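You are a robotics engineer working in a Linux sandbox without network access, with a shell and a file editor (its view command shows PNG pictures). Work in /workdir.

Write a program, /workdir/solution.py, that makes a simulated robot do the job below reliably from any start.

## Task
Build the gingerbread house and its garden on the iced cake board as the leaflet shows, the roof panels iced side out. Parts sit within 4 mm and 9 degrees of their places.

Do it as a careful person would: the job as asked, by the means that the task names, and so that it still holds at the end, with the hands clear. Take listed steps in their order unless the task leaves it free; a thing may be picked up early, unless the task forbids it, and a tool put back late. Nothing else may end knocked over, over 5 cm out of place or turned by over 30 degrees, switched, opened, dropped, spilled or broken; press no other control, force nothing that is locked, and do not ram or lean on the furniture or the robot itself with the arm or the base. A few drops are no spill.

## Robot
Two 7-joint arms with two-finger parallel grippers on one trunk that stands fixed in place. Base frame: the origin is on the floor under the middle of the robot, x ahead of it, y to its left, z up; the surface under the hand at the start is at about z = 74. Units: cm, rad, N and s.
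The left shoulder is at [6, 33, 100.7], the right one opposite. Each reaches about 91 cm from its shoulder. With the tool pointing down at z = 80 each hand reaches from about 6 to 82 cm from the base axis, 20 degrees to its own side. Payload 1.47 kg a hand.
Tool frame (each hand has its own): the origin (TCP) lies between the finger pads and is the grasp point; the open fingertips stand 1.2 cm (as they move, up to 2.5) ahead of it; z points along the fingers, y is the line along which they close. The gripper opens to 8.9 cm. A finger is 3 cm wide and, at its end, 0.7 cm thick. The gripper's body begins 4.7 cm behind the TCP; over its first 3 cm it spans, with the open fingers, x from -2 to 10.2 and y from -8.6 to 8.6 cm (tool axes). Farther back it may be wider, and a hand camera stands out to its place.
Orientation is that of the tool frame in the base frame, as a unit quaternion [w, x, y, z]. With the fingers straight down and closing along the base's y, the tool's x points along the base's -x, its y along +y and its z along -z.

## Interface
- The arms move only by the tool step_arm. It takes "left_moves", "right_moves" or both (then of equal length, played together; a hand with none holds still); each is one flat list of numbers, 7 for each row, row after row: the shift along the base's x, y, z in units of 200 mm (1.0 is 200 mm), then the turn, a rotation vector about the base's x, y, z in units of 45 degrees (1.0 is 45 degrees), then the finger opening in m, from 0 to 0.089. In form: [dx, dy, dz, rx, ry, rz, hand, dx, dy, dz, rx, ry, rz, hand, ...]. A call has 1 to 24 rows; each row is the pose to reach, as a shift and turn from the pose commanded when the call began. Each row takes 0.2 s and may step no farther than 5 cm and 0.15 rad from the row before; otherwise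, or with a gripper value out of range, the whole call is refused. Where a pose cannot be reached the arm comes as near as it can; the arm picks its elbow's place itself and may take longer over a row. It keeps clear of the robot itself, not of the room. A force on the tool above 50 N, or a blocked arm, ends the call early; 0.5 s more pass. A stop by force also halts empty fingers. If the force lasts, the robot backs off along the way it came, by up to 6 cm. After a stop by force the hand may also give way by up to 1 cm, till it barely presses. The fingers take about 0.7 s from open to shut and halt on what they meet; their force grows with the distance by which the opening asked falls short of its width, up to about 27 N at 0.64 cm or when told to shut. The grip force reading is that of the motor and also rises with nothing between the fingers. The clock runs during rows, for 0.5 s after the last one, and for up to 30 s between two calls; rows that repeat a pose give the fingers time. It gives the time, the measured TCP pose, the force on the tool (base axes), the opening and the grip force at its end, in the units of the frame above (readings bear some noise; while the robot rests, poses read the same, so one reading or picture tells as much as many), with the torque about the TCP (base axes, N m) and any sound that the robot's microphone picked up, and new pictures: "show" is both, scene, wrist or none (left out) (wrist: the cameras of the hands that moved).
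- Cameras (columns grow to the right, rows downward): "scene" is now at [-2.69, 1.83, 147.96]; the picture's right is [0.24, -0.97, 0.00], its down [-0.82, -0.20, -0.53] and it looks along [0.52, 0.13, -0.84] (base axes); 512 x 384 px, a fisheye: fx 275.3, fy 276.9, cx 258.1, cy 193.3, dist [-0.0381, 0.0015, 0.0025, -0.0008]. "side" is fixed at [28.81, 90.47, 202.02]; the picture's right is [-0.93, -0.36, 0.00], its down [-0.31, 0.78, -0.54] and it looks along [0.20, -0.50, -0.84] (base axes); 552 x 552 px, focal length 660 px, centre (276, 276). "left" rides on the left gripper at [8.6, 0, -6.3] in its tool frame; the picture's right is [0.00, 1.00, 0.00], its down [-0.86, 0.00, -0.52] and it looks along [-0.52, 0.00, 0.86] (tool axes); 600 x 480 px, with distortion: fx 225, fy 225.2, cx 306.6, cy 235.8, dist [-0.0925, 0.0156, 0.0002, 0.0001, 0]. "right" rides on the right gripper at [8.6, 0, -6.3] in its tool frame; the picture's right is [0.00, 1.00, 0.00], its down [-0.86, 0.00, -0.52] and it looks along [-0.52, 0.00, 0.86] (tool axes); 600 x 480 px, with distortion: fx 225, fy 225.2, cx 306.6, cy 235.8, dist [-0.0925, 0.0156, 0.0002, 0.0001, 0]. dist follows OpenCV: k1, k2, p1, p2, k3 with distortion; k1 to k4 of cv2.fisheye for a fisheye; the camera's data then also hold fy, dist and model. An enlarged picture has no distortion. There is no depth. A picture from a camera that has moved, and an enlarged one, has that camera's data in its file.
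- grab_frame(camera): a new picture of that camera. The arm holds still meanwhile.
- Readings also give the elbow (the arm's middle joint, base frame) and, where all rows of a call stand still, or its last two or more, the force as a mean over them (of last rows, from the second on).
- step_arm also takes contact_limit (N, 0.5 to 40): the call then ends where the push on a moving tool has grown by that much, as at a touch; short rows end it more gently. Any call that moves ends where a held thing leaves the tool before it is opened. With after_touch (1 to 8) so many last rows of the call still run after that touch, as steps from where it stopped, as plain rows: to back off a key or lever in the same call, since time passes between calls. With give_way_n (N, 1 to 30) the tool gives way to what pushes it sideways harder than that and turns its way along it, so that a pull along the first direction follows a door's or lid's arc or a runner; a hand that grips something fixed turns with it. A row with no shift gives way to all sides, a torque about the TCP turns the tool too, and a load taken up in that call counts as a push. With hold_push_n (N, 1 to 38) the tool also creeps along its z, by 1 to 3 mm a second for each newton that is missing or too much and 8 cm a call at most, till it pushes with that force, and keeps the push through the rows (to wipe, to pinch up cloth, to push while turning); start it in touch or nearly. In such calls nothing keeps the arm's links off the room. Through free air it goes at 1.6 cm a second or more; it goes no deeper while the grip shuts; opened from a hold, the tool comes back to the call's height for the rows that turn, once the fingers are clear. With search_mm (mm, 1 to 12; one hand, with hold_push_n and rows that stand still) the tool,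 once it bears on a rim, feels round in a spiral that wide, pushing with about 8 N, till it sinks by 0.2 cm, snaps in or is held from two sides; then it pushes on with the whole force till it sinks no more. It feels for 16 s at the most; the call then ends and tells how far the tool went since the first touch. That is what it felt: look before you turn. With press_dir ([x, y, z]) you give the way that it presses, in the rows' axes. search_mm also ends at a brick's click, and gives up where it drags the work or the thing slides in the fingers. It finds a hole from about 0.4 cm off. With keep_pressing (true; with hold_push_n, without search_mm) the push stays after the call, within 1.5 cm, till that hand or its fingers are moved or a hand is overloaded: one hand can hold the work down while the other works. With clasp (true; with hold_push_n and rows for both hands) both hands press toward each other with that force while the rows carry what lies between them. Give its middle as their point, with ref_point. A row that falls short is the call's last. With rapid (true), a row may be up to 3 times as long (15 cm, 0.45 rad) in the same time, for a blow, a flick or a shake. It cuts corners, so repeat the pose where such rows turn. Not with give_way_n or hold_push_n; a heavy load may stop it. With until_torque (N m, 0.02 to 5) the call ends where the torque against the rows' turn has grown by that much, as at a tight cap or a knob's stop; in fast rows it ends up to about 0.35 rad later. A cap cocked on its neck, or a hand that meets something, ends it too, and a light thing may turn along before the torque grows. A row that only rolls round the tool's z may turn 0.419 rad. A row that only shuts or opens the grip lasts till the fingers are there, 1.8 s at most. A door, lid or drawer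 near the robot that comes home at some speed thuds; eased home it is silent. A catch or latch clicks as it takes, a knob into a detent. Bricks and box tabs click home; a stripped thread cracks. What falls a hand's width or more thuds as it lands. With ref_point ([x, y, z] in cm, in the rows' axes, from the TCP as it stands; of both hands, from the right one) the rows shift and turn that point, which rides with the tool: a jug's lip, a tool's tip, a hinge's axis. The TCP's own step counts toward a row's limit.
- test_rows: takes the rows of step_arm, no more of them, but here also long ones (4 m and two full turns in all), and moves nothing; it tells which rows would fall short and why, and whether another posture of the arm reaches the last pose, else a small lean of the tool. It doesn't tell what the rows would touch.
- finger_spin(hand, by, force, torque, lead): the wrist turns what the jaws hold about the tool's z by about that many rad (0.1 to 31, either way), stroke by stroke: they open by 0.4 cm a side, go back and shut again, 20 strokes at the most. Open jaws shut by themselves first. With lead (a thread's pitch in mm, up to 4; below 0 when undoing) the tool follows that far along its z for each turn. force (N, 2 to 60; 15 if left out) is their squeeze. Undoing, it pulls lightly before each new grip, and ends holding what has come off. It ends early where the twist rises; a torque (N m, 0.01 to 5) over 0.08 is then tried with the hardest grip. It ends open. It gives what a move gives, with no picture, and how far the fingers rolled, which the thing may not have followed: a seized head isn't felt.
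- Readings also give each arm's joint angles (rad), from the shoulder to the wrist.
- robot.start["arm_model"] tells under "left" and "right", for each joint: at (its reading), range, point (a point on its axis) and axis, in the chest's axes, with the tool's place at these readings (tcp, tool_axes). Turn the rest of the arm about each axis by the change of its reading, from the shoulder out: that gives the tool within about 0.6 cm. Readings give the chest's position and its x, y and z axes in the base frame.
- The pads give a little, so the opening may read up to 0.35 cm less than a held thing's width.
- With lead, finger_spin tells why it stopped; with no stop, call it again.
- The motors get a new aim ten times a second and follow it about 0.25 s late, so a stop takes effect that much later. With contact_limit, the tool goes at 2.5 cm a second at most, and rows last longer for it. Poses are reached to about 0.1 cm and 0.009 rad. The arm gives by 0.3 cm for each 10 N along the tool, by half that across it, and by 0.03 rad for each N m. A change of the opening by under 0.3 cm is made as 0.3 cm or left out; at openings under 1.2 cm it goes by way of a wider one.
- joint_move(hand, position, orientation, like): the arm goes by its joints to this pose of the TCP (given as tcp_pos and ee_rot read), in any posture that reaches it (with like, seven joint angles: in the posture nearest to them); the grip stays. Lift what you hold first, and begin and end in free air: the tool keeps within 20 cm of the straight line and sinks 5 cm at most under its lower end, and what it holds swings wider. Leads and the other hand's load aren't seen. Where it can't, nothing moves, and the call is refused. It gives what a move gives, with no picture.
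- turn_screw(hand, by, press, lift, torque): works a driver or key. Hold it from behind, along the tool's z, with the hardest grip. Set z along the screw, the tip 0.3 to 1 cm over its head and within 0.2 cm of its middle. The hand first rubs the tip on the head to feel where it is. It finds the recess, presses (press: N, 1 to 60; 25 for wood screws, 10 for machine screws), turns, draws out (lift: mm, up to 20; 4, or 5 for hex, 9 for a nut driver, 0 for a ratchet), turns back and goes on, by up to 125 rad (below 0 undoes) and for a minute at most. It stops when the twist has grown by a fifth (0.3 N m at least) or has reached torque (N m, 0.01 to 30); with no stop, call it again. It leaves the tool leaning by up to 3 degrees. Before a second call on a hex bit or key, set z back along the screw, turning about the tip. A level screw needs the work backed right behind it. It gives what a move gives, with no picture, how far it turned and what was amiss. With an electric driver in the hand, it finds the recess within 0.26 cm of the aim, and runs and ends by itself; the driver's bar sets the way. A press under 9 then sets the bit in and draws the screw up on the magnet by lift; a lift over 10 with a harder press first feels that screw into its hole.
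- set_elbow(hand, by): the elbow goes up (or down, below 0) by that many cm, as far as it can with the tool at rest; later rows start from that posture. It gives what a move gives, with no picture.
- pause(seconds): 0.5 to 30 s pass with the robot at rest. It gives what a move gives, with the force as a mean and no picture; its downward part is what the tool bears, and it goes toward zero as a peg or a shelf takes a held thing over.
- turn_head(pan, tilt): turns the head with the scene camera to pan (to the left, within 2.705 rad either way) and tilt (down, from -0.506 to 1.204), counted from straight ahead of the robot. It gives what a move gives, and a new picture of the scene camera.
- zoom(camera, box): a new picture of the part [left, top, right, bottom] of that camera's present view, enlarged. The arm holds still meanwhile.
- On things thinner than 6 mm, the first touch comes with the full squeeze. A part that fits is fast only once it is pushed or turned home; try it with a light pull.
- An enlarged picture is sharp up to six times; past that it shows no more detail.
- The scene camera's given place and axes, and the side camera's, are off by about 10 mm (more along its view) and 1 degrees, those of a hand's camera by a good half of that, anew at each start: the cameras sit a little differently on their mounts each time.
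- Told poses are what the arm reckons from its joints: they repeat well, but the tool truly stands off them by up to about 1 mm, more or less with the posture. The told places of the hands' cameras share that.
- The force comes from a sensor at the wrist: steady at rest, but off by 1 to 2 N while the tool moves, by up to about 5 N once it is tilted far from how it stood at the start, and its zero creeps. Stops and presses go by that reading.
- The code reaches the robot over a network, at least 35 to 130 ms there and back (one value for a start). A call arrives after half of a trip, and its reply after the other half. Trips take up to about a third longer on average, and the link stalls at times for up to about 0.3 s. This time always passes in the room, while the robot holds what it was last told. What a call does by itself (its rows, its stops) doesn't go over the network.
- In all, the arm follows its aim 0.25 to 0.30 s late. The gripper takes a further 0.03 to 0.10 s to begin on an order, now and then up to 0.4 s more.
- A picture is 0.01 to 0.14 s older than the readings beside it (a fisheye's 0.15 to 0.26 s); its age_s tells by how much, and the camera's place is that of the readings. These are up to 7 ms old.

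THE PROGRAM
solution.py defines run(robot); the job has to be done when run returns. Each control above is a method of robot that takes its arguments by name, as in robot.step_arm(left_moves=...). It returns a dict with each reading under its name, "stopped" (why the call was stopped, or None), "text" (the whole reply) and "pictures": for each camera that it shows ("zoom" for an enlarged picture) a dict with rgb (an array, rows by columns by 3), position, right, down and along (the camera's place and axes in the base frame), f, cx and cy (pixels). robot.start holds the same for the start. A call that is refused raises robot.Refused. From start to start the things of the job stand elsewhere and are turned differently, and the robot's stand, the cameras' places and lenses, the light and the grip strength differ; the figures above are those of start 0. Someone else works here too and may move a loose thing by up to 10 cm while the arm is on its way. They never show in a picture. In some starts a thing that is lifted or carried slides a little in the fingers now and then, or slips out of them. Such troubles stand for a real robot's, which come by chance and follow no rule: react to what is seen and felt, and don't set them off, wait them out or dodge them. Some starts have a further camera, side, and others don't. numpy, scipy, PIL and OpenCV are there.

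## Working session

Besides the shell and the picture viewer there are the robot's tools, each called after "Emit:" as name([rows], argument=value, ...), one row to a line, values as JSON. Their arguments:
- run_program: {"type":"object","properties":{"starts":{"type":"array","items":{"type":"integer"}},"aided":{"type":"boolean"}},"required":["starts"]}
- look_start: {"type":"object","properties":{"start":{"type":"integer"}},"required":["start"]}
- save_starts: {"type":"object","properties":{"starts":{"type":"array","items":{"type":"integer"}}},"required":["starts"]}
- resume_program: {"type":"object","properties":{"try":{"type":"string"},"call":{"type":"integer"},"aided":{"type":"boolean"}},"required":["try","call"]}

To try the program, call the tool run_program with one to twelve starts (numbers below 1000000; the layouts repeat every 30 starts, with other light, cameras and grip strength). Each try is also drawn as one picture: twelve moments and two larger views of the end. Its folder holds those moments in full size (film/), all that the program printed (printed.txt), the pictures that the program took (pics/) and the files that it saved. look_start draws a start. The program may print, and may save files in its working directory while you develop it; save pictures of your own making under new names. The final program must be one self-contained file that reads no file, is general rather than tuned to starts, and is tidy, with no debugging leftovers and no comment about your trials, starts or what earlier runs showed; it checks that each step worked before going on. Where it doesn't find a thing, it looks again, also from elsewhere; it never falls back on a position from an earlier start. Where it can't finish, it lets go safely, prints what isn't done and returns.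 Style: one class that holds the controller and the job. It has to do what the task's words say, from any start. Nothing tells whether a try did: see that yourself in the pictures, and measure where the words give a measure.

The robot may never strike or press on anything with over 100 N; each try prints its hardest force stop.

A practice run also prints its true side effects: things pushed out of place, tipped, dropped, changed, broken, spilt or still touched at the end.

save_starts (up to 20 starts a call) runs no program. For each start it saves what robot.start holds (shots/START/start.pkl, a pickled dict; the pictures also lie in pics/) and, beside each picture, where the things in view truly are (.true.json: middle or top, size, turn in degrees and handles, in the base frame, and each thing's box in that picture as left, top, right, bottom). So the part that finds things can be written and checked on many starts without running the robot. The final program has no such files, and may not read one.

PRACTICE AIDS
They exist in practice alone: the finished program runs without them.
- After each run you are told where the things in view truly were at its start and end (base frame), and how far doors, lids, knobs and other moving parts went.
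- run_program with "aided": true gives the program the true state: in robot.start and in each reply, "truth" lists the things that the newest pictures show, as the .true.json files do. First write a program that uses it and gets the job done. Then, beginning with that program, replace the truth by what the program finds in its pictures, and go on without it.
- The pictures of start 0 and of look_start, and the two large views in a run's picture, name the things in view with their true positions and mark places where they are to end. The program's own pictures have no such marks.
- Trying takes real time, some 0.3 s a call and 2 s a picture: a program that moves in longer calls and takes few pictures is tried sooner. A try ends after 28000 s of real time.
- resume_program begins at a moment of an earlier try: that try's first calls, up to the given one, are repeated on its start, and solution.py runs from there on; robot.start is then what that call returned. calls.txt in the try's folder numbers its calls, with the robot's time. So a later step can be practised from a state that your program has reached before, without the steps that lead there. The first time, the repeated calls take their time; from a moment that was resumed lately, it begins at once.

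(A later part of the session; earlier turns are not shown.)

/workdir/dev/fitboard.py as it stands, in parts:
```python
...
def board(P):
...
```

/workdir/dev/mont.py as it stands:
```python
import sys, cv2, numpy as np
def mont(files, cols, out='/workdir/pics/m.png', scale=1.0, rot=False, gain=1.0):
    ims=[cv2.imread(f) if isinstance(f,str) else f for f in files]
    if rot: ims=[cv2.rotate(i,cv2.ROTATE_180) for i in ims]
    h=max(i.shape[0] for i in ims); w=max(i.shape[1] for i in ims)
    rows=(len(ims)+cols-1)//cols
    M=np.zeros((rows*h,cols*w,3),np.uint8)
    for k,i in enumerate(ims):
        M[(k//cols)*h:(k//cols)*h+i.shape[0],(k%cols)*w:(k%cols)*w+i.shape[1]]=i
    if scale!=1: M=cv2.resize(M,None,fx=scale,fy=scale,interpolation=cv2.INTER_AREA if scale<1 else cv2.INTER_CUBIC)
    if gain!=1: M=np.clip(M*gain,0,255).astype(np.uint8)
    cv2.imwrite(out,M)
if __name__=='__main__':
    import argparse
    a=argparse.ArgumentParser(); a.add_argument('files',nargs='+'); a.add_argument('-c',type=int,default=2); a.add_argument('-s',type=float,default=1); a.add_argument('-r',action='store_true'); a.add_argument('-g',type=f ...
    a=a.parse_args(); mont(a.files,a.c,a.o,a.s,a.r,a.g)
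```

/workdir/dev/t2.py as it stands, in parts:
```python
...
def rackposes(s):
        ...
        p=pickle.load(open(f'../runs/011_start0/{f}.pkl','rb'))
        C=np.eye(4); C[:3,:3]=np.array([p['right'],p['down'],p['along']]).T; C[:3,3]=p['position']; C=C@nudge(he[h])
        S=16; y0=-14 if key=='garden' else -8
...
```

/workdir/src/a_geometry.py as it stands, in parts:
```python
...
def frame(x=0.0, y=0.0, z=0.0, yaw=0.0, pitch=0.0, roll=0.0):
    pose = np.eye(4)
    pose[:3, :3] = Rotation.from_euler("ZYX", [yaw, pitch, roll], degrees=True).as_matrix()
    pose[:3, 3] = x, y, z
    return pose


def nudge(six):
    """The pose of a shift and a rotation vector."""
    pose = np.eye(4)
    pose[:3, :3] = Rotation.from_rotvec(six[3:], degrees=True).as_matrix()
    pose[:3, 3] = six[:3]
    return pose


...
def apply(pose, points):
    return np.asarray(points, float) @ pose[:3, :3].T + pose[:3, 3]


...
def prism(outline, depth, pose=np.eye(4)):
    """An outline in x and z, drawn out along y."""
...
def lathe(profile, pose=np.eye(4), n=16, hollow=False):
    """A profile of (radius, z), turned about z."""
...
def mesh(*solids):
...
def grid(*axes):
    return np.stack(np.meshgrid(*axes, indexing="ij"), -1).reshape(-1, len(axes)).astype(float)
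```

View /workdir/pics/m.png

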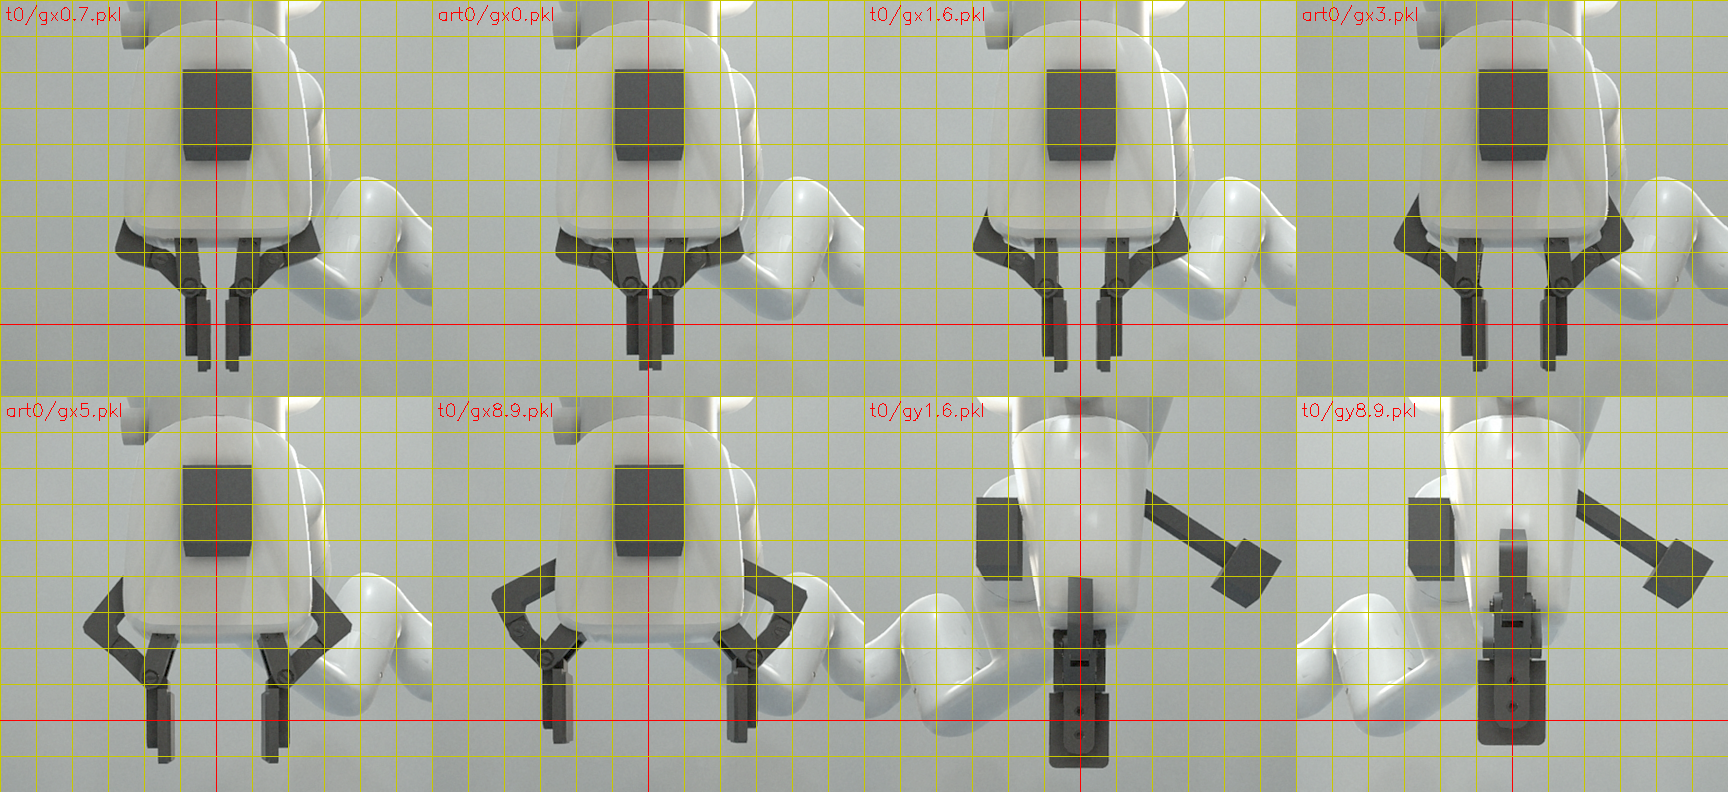

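```bash
cd /workdir/src; cat > b_models.py <<'E'

# ---------------------------------------------------------------- what the things look like

TABLE = 74.0
ICING = 1.5     # the board's top, above the table
DECK = 1.0      # a rack's top, above the table
THICK = 0.7     # every panel

# Logarithms of red, green and blue, counted from those of the table.
COLOURS = {name: np.float32(logs) for name, logs in {
    "table": (0.0, 0.0, 0.0), "icing": (0.6, 0.35, 0.1), "rail": (-0.5, -0.3, -0.2),
    "rack": (-0.2, -0.45, -0.6), "brown": (0.0, -0.85, -1.5), "green": (-0.9, -0.6, -1.3),
    "red": (0.2, -1.3, -1.4), "orange": (0.4, -0.5, -1.5), "yellow": (0.4, 0.0, -1.4),
    "purple": (-0.3, -1.0, -0.4)}.items()}


def block(x, y, z, pose=np.eye(4)):
    """A box between the given bounds."""
    outline = [(x[0], z[0]), (x[1], z[0]), (x[1], z[1]), (x[0], z[1])]
    return prism(outline, abs(y[1] - y[0]), pose @ frame(y=np.mean(y)))


def slot(pose, length, height, pause=0.0):
    """The rails round a panel's foot. Those of a tree pause in the middle."""
    def rail(span, where):
        side = [(0.19, 0), (0.19, height - 0.06), (0.13, height)]
        return prism(side + [(-x, z) for x, z in side[::-1]], span, pose @ where)

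    runs = [((length - pause) / 2, s * (length + pause) / 4) for s in (-1, 1)] if pause else [(length, 0)]
    return ([rail(span, frame(x, s * 0.585, yaw=90)) for span, x in runs for s in (-1, 1)]
            + [rail(1.5, frame(s * (length + 0.38) / 2)) for s in (-1, 1)])


def panel(colour, grip, half):
    """A flat part, from the right half of its outline. grip is where the TCP holds it."""
    outline = half + [(-x, z) for x, z in half[::-1] if x > 0]
    return Record(bodies=[(mesh(prism(outline, THICK)), colour)], grip=grip,
                  foot=2 * max(x for x, z in half if z == 0))


def candy_stick():
    along = frame(pitch=90)
    bands = [lathe([(0.55, x - 0.42), (0.55, x + 0.42)], along) for x in np.arange(-3, 4) * 1.57]
    return Record(bodies=[(mesh(*bands), "red"), (mesh(lathe([(0.54, -5.5), (0.54, 5.5)], along)), "icing")])


GUMDROP = [(0.9, 0.0), (0.9, 0.1), (0.78, 1.35), (0.62, 1.7), (0.36, 1.92), (0.05, 2.0)]
HEAD = [(1.03 * np.cos(a), 5.15 + 1.03 * np.sin(a)) for a in np.radians([-30, -5, 20, 45, 75])]
KINDS = {
    "wall": panel("brown", 5.7, [(5, 0), (5, 6.4), (4.22, 6.4), (4.02, 6.2), (4.02, 3.18),
                                 (3.18, 3.18), (3.18, 6.2), (2.98, 6.4)]),
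    "gable": panel("brown", 10.6, [(3.88, 0), (4.08, 0.2), (4.08, 3.22), (4.92, 3.22), (4.92, 0.2), (5.12, 0),
                                   (6, 0), (6, 4.6), (7.2, 5.85), (6.65, 6.4), (6, 5.8), (0, 11.8)]),
    "roof panel": panel("brown", 9.8, [(5.75, 0), (5.75, 8.4)]),
    "candy stick": candy_stick(),
    "tree foot": panel("green", 4.6, [(2.6, 0), (1.6, 2.6), (2, 2.6), (1.05, 4.95), (0.62, 4.95),
                                      (0.42, 4.75), (0.42, 2.4)]),
    "tree top": panel("green", 7.8, [(0.42, 2.5), (0.42, 0.2), (0.62, 0), (2.6, 0), (1.6, 2.6), (2, 2.6),
                                     (1.15, 5), (1.5, 5), (0.12, 7.55)]),
    "fence": panel("brown", 3.9, [(3.5, 0), (3.5, 2.5), (2.8, 3.3), (2.1, 2.5), (1.4, 3.3), (0.7, 2.5), (0, 3.3)]),
    "man": panel("brown", 5.6, [(0, 1.55), (0.35, 0), (1.7, 0), (1.0, 2.95), (2.08, 2.9), (2.3, 3.4),
                                (2.08, 3.95), (1.0, 4.27), (0.55, 4.3)] + HEAD),
    **{f"{colour} gumdrop": Record(bodies=[(mesh(lathe(GUMDROP, n=20)), colour)])
       for colour in ("yellow", "red", "purple", "orange")},
}


def on_board(x, y, yaw=0.0):
    return frame(x, y, ICING, yaw)


def on_rack(x, y):
    return frame(x, y, DECK)


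def on_slope(side):
    """A roof panel's place: its lower edge in the gables' hooks, its iced side (-y) out."""
    return on_board(6 * side, 4.5, 90 * side) @ frame(z=5.8, roll=-45) @ frame(y=-THICK / 2)


# The leaflet's steps: kind of part, its rack, where it stands there, its place on the board.
LEAFLET = [
    *[("wall", "house rack", on_rack(6.4 * s, -11.5), on_board(4.5 * s, 4.5, 90)) for s in (-1, 1)],
    *[("gable", "house rack", on_rack(0, y), on_board(0, to)) for y, to in ((6.5, 8.1), (12, 0.9))],
    *[("roof panel", "house rack", on_rack(0, y), on_slope(s)) for y, s in ((-5.5, -1), (0.3, 1))],
    ("candy stick", "house rack", frame(10.4, 3, DECK + 1.3, 90), frame(0, 4.5, ICING + 12.46, 90)),
    *[("tree foot", "garden rack", on_rack(5 * s, 6.5), on_board(11 * s, 4.5, 90)) for s in (-1, 1)],
    *[("tree top", "garden rack", on_rack(5 * s, 12), on_board(11 * s, 4.5)) for s in (-1, 1)],
    ("yellow gumdrop", None, None, on_board(-2.1, -4.3)),
    ("red gumdrop", None, None, on_board(2.1, -4.3)),
    ("purple gumdrop", None, None, on_board(-2.1, -8.9)),
    ("orange gumdrop", None, None, on_board(2.1, -8.9)),
    *[("fence", "garden rack", on_rack(5.5 * s, -4.5), on_board(9.2 * s, -9.2)) for s in (-1, 1)],
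    *[("man", "garden rack", on_rack(5 * s, 1), on_board(7 * s, -4.5)) for s in (-1, 1)],
]


def board_bodies():
    ring = [(0.985, 0), (1.365, 0), (1.365, 0.21), (1.305, 0.27), (1.045, 0.27), (0.985, 0.21)]
    rails = []
    for kind, _, _, place in LEAFLET:
        if kind in ("wall", "tree foot", "fence", "man"):
            rails += slot(place, KINDS[kind].foot + 0.11, 0.58, pause=1.5 * (kind == "tree foot"))
        elif "gumdrop" in kind:
            rails.append(lathe(ring, place, hollow=True))
    return [(mesh(block((-14.5, 14.5), (-11.2, 11.2), (0, ICING))), "icing"), (mesh(*rails), "rail")]


def rack_bodies(name):
    holders = [solid for kind, rack, home, _ in LEAFLET if rack == name and kind != "candy stick"
               for solid in slot(home, KINDS[kind].foot + 0.15, 0.95)]
    return [(mesh(block((-13, 13), (-15, 15), (DECK - 0.5, DECK))), "rack"), (mesh(*holders), "rack")]


def fingertip(gap):
    """How far the fingertips stand ahead of the TCP."""
    return np.interp(gap, (3.0, 5.0, 7.0, 8.9), (2.5, 2.3, 1.9, 1.2))


def hand_solids(gap):
    """The fingers, and all that is behind them, in the tool's frame."""
    a, tip = gap / 2, fingertip(gap)
    knuckle = 5.3 + 0.8 * a, np.interp(a, (0, 1.5, 2.5, 4.45), (-3.8, -4.6, -5.2, -7.0))
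    link = [(a, tip - 3.8), (a + 1.6, tip - 4.1), knuckle, (5, knuckle[1] - 2.5), (a, -4.7)]
    fingers, rest = [], []
    for side in (frame(), frame(yaw=180)):
        fingers += [block((-1.6, 1.6), (a, a + 0.68), (tip - 3.8, tip), side),
                    block((-1.0, 1.0), (a + 0.68, a + 1.3), (tip - 4.2, tip - 0.85), side)]
        rest.append(prism(link, 2.6, side @ frame(yaw=90)))
    rest += [prism([(-2.1, -4.6), (2.1, -4.6), (3.8, -16), (-3.8, -16)], 10.2),
             block((-5.5, -2.5), (-1.7, 1.7), (-11.9, -7.5))]
    return fingers, rest


CAMERA_BODY = [prism([(7.0, -7.7), (8.8, -6.0), (10.7, -8.5), (8.8, -9.7)], 4.0),
               prism([(3.4, -11.0), (7.6, -8.2), (8.4, -9.3), (3.4, -12.6)], 1.6)]


def skin(solids, spacing=0.8):
    """Points along all edges of the solids."""
    shape = mesh(*solids)
    ends = shape.verts[shape.edges[shape.edges[:, 0] < shape.edges[:, 1], :2]]
    return np.vstack([np.linspace(a, b, int(norm(b - a) / spacing) + 2) for a, b in ends])

E
cat > c_vision.py <<'E'

# ---------------------------------------------------------------- pictures

def chroma(logs):
    return logs - logs.mean(-1, keepdims=True)


def project(view, points):
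    return points[..., :2] / np.maximum(points[..., 2:], 0.1) * view.f + view.centre


def sample(image, pixels, how=cv2.INTER_LINEAR):
    """The image's values at pixels of any shape."""
    flat = np.clip(pixels.reshape(-1, 2), -9, 9999).astype(np.float32)
    padded = np.vstack([flat, np.zeros((1024 - len(flat) % 1024, 2), np.float32)]).reshape(-1, 1024, 2)
    values = cv2.remap(image, padded, None, how, borderMode=cv2.BORDER_REPLICATE)
    return values.reshape(-1, *image.shape[2:])[:len(flat)].reshape(pixels.shape[:-1] + image.shape[2:])


def inside(view, pixels, border=0):
    return np.all((pixels >= border) & (pixels <= np.array(view.size) - 1 - border), axis=-1)


def render(view, bodies):
    """Inverse depth and the index of the nearest body, for (shape, pose in the camera) pairs."""
    width, height = view.size
    near, owner = np.zeros((height, width)), np.full((height, width), -1, np.int16)
    for index, (shape, pose) in enumerate(bodies):
        verts = apply(pose, shape.verts)
        pixels = project(view, verts)
        if verts[:, 2].max() < 1 or (pixels.max(0) < 0).any() or (pixels.min(0) > view.size).any():
            continue
        normals = shape.normals @ pose[:3, :3].T
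        offsets = np.sum(normals * apply(pose, shape.anchors), axis=1)
        for i in np.flatnonzero(offsets < -1e-6):
            corners, closest = pixels[shape.faces[i]], verts[shape.faces[i], 2].min()
            x0, y0 = np.maximum(corners.min(0), 0).astype(int)
            x1, y1 = np.minimum(corners.max(0) + 2, view.size).astype(int)
            if x1 <= x0 or y1 <= y0:
                continue
            mask = np.zeros((y1 - y0, x1 - x0), np.uint8)
            cv2.fillPoly(mask, [np.rint((corners - (x0, y0)) * 8).astype(np.int32)], 1, shift=3)
            a, b, c = normals[i] / offsets[i]
            plane = (a * (np.arange(x0, x1) - view.centre[0]) / view.f + c
                     + (b * (np.arange(y0, y1) - view.centre[1]) / view.f)[:, None])
            plane = np.minimum(plane, 1 / max(closest, 0.1))
            wins = (mask > 0) & (plane > near[y0:y1, x0:x1])
            near[y0:y1, x0:x1][wins] = plane[wins]
            owner[y0:y1, x0:x1][wins] = index
    return near, owner


def outline_points(view, shape, pose, spacing=4.0):
    """Points of the shape on its outline as the camera sees it, and the outward way in the picture."""
    verts = apply(pose, shape.verts)
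    facing = np.sum((shape.normals @ pose[:3, :3].T) * apply(pose, shape.anchors), axis=1) < 0
    edges = shape.edges[facing[shape.edges[:, 2]] & ~facing[shape.edges[:, 3]], :2]
    edges = edges[verts[edges, 2].min(1) > 1]
    run = project(view, verts[edges[:, 1]]) - project(view, verts[edges[:, 0]])
    length = norm(run, axis=1)
    count = np.minimum(np.ceil(length / spacing - 0.25), 150).astype(int)
    k = np.repeat(np.arange(len(edges)), count)
    share = ((np.arange(len(k)) - np.repeat(np.cumsum(count) - count, count) + 0.5) / count[k])[:, None]
    points = shape.verts[edges[k, 0]] * (1 - share) + shape.verts[edges[k, 1]] * share
    return points, run[k, ::-1] / length[k, None] * (-1, 1)


def find_edges(view, pixels, outward, contrast, reach):
    """How far outward the given change of colour lies from each pixel, and how much of it is there."""
    steps = np.arange(-reach - 3.0, reach + 4)
    line = pixels[:, None] + steps[:, None] * outward[:, None]
    across = (outward[:, ::-1] * (1, -1))[:, None]
    logs = sum(sample(view.logs, line + side * across) for side in (-1.2, 0, 1.2)) / 3
    profile = np.einsum("nsc,nc->ns", logs, contrast / np.sum(contrast ** 2, axis=1, keepdims=True))
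    drop = (profile[:, :-4] + profile[:, 1:-3] - profile[:, 3:-1] - profile[:, 4:]) / 2
    offsets = steps[2:-2]
    merit = np.minimum(drop, 0.6 + 0.2 * drop) * (1 - 0.5 * (offsets / (reach + 1)) ** 2)
    peak = (drop[:, 1:-1] >= drop[:, :-2]) & (drop[:, 1:-1] >= drop[:, 2:])
    best = np.argmax(merit[:, 1:-1] * peak, axis=1) + 1
    rows = np.arange(len(pixels))
    before, at, after = (drop[rows, best + d] for d in (-1, 0, 1))
    fine = np.clip(0.5 * (before - after) / np.minimum(before - 2 * at + after, -1e-6), -0.5, 0.5)
    return offsets[best] + fine, at * peak[rows, best - 1]


def solve(residual, x, slack, scale, steps=4):
    """Least squares that discounts outliers. Each unknown is expected within its slack of 0."""
    for _ in range(steps):
        errors = residual(x)
        slopes = np.column_stack([(residual(x + 1e-4 * e) - errors) / 1e-4 for e in np.eye(len(x))])
        weighted = slopes.T / (1 + (errors / scale) ** 2) / (2 * scale) ** 2
        x = x - np.linalg.solve(weighted @ slopes + np.diag(slack ** -2.0), weighted @ errors + x / slack ** 2)
    return x

E
cat > d_head.py <<'E'

# ---------------------------------------------------------------- the job

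class Builder:
    """Moves the two arms, keeps track of every thing by the hand cameras, and does the job."""

    def __init__(self, robot):
        self.robot = robot
        self.state = robot.start
        self.hands = {name: self.new_hand(name) for name in ("left", "right")}
        self.board = Record(name="board", bodies=board_bodies(), on=None, local=None)
        self.racks = {name: Record(name=name, bodies=rack_bodies(name), on=None, local=None)
                      for name in ("house rack", "garden rack")}
        self.plates = [self.board, *self.racks.values()]
        self.parts = [Record(name=kind, bodies=KINDS[kind].bodies, on=self.racks.get(rack), local=home,
                             rack=self.racks.get(rack), home=home, place=place)
                      for kind, rack, home, place in LEAFLET]

    def new_hand(self, name):
        hand = Record(name=name, side=1 if name == "left" else -1, gap=8.9, mount=np.zeros(6))
        hand.shoulder = np.array([6.0, 33.0 * hand.side, 100.7])
        hand.lens = self.state["pictures"][name]
        hand.camera = inv(self.tool(hand)) @ self.told_pose(hand.lens)
        return hand

    # ------------------------------------------------------------ where things are

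    def tool(self, hand):
        w, x, y, z = self.state[f"{hand.name}_ee_rot"]
        pose = frame(*self.state[f"{hand.name}_tcp_pos"])
        pose[:3, :3] = Rotation.from_quat([x, y, z, w]).as_matrix()
        return pose

    def pose(self, thing, view=None):
        """A thing's pose: it rests on the table, on another thing or in a hand."""
        if thing.on is None:
            return thing.local
        if view is not None and thing.on is view.hand:
            return view.tool @ thing.local
        if thing.on.name in self.hands:
            return self.tool(thing.on) @ thing.local
        return self.pose(thing.on) @ thing.local

    def known(self):
        return [thing for thing in self.plates + self.parts
                if thing.local is not None and getattr(thing.on, "local", True) is not None]

E
cat > e_see.py <<'E'
    # ------------------------------------------------------------ seeing

    @staticmethod
    def told_pose(picture):
        pose = frame(*picture["position"])
        axes = np.array([picture["right"], picture["down"], picture["along"]]).T
        pose[:3, :3] = Rotation.from_matrix(axes).as_matrix()
        return pose

    def new_view(self, hand, picture):
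        told = self.told_pose(picture)
        logs = np.log(cv2.GaussianBlur(picture["rgb"].astype(np.float32), (0, 0), 0.7) + 12)
        gripper = mesh(*sum(hand_solids(self.state[f"{hand.name}_opening"]), []))
        return Record(hand=hand, told=told, tool=told @ inv(hand.camera), gripper=gripper, logs=logs,
                      size=logs.shape[1::-1], f=picture["f"], centre=np.array([picture["cx"], picture["cy"]]))

    @staticmethod
    def eye(view, mount=None):
        """Takes the base frame to the camera's."""
        return inv(view.told @ nudge(view.hand.mount if mount is None else mount))

    def draw(self, view):
        """The scene as it should look: a list of its bodies, inverse depths, and the body at each pixel."""
        eye = self.eye(view)
        bodies = [Record(thing=thing, shape=shape, colour=colour, pose=eye @ self.pose(thing, view))
                  for thing in self.known() for shape, colour in thing.bodies]
        bodies.append(Record(thing=None, shape=view.gripper, colour=None, pose=eye @ view.tool))
        near, owner = render(view, [(body.shape, body.pose) for body in bodies])
        owner[cv2.dilate(np.uint8(owner == len(bodies) - 1), np.ones((7, 7))) > 0] = len(bodies) - 1
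        return bodies, near, owner

    def edge_marks(self, view, thing, reach):
        """Where the outlines of a thing should show, and where the picture has them."""
        bodies, near, owner = self.draw(view)
        colours = chroma(np.array([COLOURS.get(body.colour, np.full(3, np.nan)) for body in bodies]
                                  + [COLOURS["table"]]))
        to_thing = inv(self.eye(view) @ self.pose(thing, view))
        marks = [np.zeros((0, 11))]
        for index, body in enumerate(bodies[:-1]):
            rides = body.thing.on is thing and thing is not self.board
            if not (body.thing is thing or rides) or body.colour == "icing":
                continue
            points, outward = outline_points(view, body.shape, body.pose)
            points = apply(body.pose, points)
            pixels = project(view, points)
            within, beyond, farther = (sample(owner, pixels + d * outward, cv2.INTER_NEAREST) for d in (-1.5, 2, 3.5))
            contrast = colours[index] - colours[beyond]
            depth = 1 / np.maximum(sample(near, pixels - 1.5 * outward, cv2.INTER_NEAREST), 1e-6)
            shows = (inside(view, pixels, 5) & (within == index) & (beyond == farther)
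                     & (depth > points[:, 2] - 1.5) & (norm(contrast, axis=1) > 0.2))
            if shows.any():
                points, outward, pixels = points[shows], outward[shows], pixels[shows]
                scale = view.f / np.median(points[:, 2])
                offset, strength = find_edges(view, pixels, outward, contrast[shows], int(max(2, reach * scale)))
                marks.append(np.column_stack([apply(to_thing, points), outward, pixels + offset[:, None] * outward,
                                              strength, np.full((len(points), 3), scale)]))
        marks = np.vstack(marks)
        return Record(view=view, points=marks[:, :3], outward=marks[:, 3:5], found=marks[:, 5:7],
                      clear=marks[:, 7] > 0.2, scale=marks[:, 8])

    def fit(self, thing, views, slack, reach, mount_slack=None):
        """Moves a thing till its outlines lie on the pictures' edges; gives the share that does.

        slack is how far it may move along and about its own axes. With mount_slack the place of
        the camera on its hand is fitted as well.
        """
        hand, start = views[0].hand, thing.local
        mount = hand.mount
        slack = np.r_[0.5, slack, [] if mount_slack is None else mount_slack] + 1e-4
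        x = np.zeros(len(slack))

        def misses(x, marks):
            carrier = self.pose(thing, marks.view) @ inv(thing.local)
            eye = self.eye(marks.view, None if mount_slack is None else mount + x[7:])
            pixels = project(marks.view, apply(eye @ carrier @ start @ nudge(x[1:7]), marks.points))
            return np.sum((pixels - marks.found) * marks.outward, axis=1) + x[0]

        while True:
            sets = [self.edge_marks(view, thing, reach) for view in views]
            scales = np.concatenate([marks.scale for marks in sets])
            if len(scales) < 12:
                return 0.0
            x = solve(lambda x: np.concatenate([misses(x, marks)[marks.clear] for marks in sets]),
                      x, slack, max(0.6, 0.2 * reach * np.median(scales)))
            thing.local = start @ nudge(x[1:7])
            if mount_slack is not None:
                hand.mount = mount + x[7:]
            if reach < 0.13:
                break
            reach *= 0.6
        errors = np.concatenate([np.where(marks.clear, np.abs(misses(x, marks)), np.inf) for marks in sets])
        return np.mean(errors < np.maximum(1.0, 0.05 * scales))

E
cat > /workdir/dev/off.py <<'E'
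import pickle,glob,sys,os,time,json
for f in sorted(glob.glob('/workdir/src/[a-y]_*.py')): globals().setdefault('_src',[]).append(open(f).read())
exec(compile(''.join(_src),'/workdir/dev/_all.py','exec')); open('/workdir/dev/_all.py','w').write(''.join(_src))
from mont import mont
np.set_printoptions(suppress=True,linewidth=200,precision=2)
def builder(s): return Builder(Record(start=pickle.load(open(f'/workdir/shots/{s}/start.pkl','rb'))))
def load(b,f,hand):
    p=pickle.load(open(f,'rb')); b.state=p['state']; v=b.new_view(b.hands[hand],p); v.rgb=p['rgb']; return v
def overlay(b,v,k=1,gain=1.0):
    bodies,near,owner=b.draw(v); im=cv2.resize(np.clip(v.rgb[:,:,::-1]*gain,0,255).astype(np.uint8),None,fx=k,fy=k,interpolation=cv2.INTER_CUBIC)
    for i,body in enumerate(bodies):
        pts,out=outline_points(v,body.shape,body.pose,3); c=apply(body.pose,pts); px=project(v,c)
        if not len(px): continue
        ok=inside(v,px)&(sample(owner,px-1.5*out,cv2.INTER_NEAREST)==i)&(1/np.maximum(sample(near,px-1.5*out,cv2.INTER_NEAREST),1e-6)>c[:,2]-1.5)
        q=np.rint((px[ok]+0.5)*k-0.5).astype(int); im[q[:,1],q[:,0]]=(0,255,255) if body.thing is None else (255,0,255) if body.colour in('rail','green','icing') else (0,255,0)
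    return im[::-1,::-1].copy()
E
cd ../dev; cat > t4.py <<'E'
from t2 import rackposes
from off import *
rows={}
for s in range(10):
    b=builder(s); R=rackposes(s)
    if s==0: print(b.hands['left'].camera, b.hands['right'].camera)
    b.board.local=R['board'][0]; b.racks['house rack'].local=R['house'][0]@frame(y=11.5); b.racks['garden rack'].local=R['garden'][0]@frame(y=4.5)
    V={n:load(b,f'../runs/011_start{s}/s{n}.pkl',h) for n,h in zip('ABCD',('left','right','right','left'))}
    t=time.time(); out=[]
    for ns in ('AD','BC'):
        out.append(b.fit(b.board,[V[n] for n in ns],[.03,.03,.03,0,0,.3],1.5,[.6]*3+[.7]*3))
    out.append(b.fit(b.racks['house rack'],[V['A'],V['D']],[1,1,0,0,0,2],1.0)); out.append(b.fit(b.racks['garden rack'],[V['B'],V['C']],[1,1,0,0,0,2],1.0))
    print(s,np.array(out),b.hands['left'].mount,b.hands['right'].mount,round(time.time()-t,1))
    pickle.dump(dict(mount={h:b.hands[h].mount for h in b.hands},plates=[p.local for p in b.plates]),open(f'fit{s}.pkl','wb'))
    for n,v in V.items():
        bodies,near,owner=b.draw(v)
        X=apply(b.eye(v),grid(np.arange(30,85,1.),np.arange(-38,60,1.),[74])); px=project(v,X); ok=inside(v,px)&(sample(owner,px,cv2.INTER_NEAREST)<0)
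        tab=np.median(sample(v.logs,px[ok]),0); rows.setdefault('abs',[]).append(tab)
        rows.setdefault('tabspread',[]).append(np.percentile(sample(v.logs,px[ok])@[-1,0,1]-tab@[-1,0,1],[5,50,95]))
        for c in ('icing','rail','rack','brown','green','red'):
            m=cv2.erode(np.uint8(np.isin(owner,[i for i,bd in enumerate(bodies) if bd.colour==c])),np.ones((3,3) if c!='rail' else (2,2)))>0
            if m.sum()>10: rows.setdefault(c,[]).append(np.median(v.logs[m],0)-tab)
    if s==1: mont([overlay(b,V[n],1.6) for n in 'ABCD'],2)
for c,r in rows.items(): r=np.array(r); print(c,r.mean(0),'chroma',chroma(r).mean(0),chroma(r).std(0),'lum',r.mean(1).min().round(2),r.mean(1).max().round(2))
E
python t4.py
```

```text
[[-0.   -0.86 -0.52  8.69]
 [ 1.   -0.   -0.    0.08]
 [-0.   -0.52  0.86 -6.32]
 [ 0.    0.    0.    1.  ]] [[-0.   -0.86 -0.52  8.66]
 [ 1.   -0.    0.   -0.05]
 [-0.   -0.52  0.86 -6.25]
 [ 0.    0.    0.    1.  ]]
0 [0.82 0.79 0.76 0.74] [-0.07  0.55 -0.53 -0.22 -0.23 -1.01] [-0.29 -0.08 -0.11  0.05  0.07 -0.34] 7.8
1 [0.68 0.75 0.66 0.75] [ 0.2  -0.42 -0.66 -0.06 -0.42 -0.55] [ 0.24 -0.59  0.19  0.12  0.16 -0.74] 7.2
2 [0.71 0.78 0.78 0.79] [ 0.1   0.16 -1.28  0.1   0.61  0.46] [-0.07 -0.46  0.05 -0.57  0.14  0.08] 10.7
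3 [0.72 0.66 0.76 0.76] [ 0.36  0.09  0.2  -0.51  0.01  0.01] [ 0.98 -0.1  -0.11  0.19  0.02  0.33] 9.6
4 [0.75 0.84 0.78 0.8 ] [-0.05  0.2   0.1  -1.04 -0.   -0.12] [-0.09  0.33 -0.93 -0.76 -0.11 -0.45] 10.1
5 [0.41 0.79 0.42 0.73] [ 0.16 -0.33 -0.31 -0.27 -0.37  1.18] [ 0.23  0.37  0.05  0.47 -0.11  0.05] 9.6
6 [0.7  0.57 0.74 0.72] [ 0.15 -0.06  0.33  0.08 -0.44 -0.78] [ 0.25  0.58 -0.94 -1.06 -0.27  0.4 ] 10.2
7 [0.68 0.77 0.71 0.74] [ 0.1   0.43 -0.2  -0.64  0.02  0.22] [ 0.23  0.1   0.29 -0.21 -0.39  0.07] 8.9
8 [0.74 0.68 0.72 0.71] [ 0.61 -0.18  0.32  0.19  0.52 -0.96] [ 0.09  0.08  0.03 -0.14 -0.71  0.01] 9.4
9 [0.87 0.77 0.76 0.77] [-0.38  0.47  1.01  0.82  0.33  0.19] [-0.2  -0.33  0.75  0.27 -0.29  0.28] 9.6
abs [4.95 5.11 5.2 ] chroma [-0.13  0.02  0.11] [0.03 0.01 0.03] lum 4.85 5.32
tabspread [-0.04  0.    0.03] chroma [-0.04  0.    0.03] [0.02 0.01 0.01] lum -0.04 0.02
icing [0.4  0.25 0.1 ] chroma [ 0.15 -0.   -0.15] [0.01 0.   0.01] lum 0.05 0.33
rail [-0.09 -0.09 -0.09] chroma [-0. -0.  0.] [0.02 0.   0.02] lum -0.25 0.01
rack [-0.32 -0.42 -0.48] chroma [ 0.09 -0.01 -0.08] [0.01 0.   0.01] lum -0.59 -0.25
brown [-0.34 -0.84 -1.23] chroma [ 0.46 -0.04 -0.43] [0.04 0.01 0.05] lum -1.2 -0.56
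green [-0.93 -0.64 -1.09] chroma [-0.04  0.25 -0.21] [0.02 0.03 0.02] lum -1.07 -0.6
red [ 0.14 -0.59 -0.71] chroma [ 0.52 -0.2  -0.32] [0.1  0.05 0.05] lum -0.73 -0.15
```

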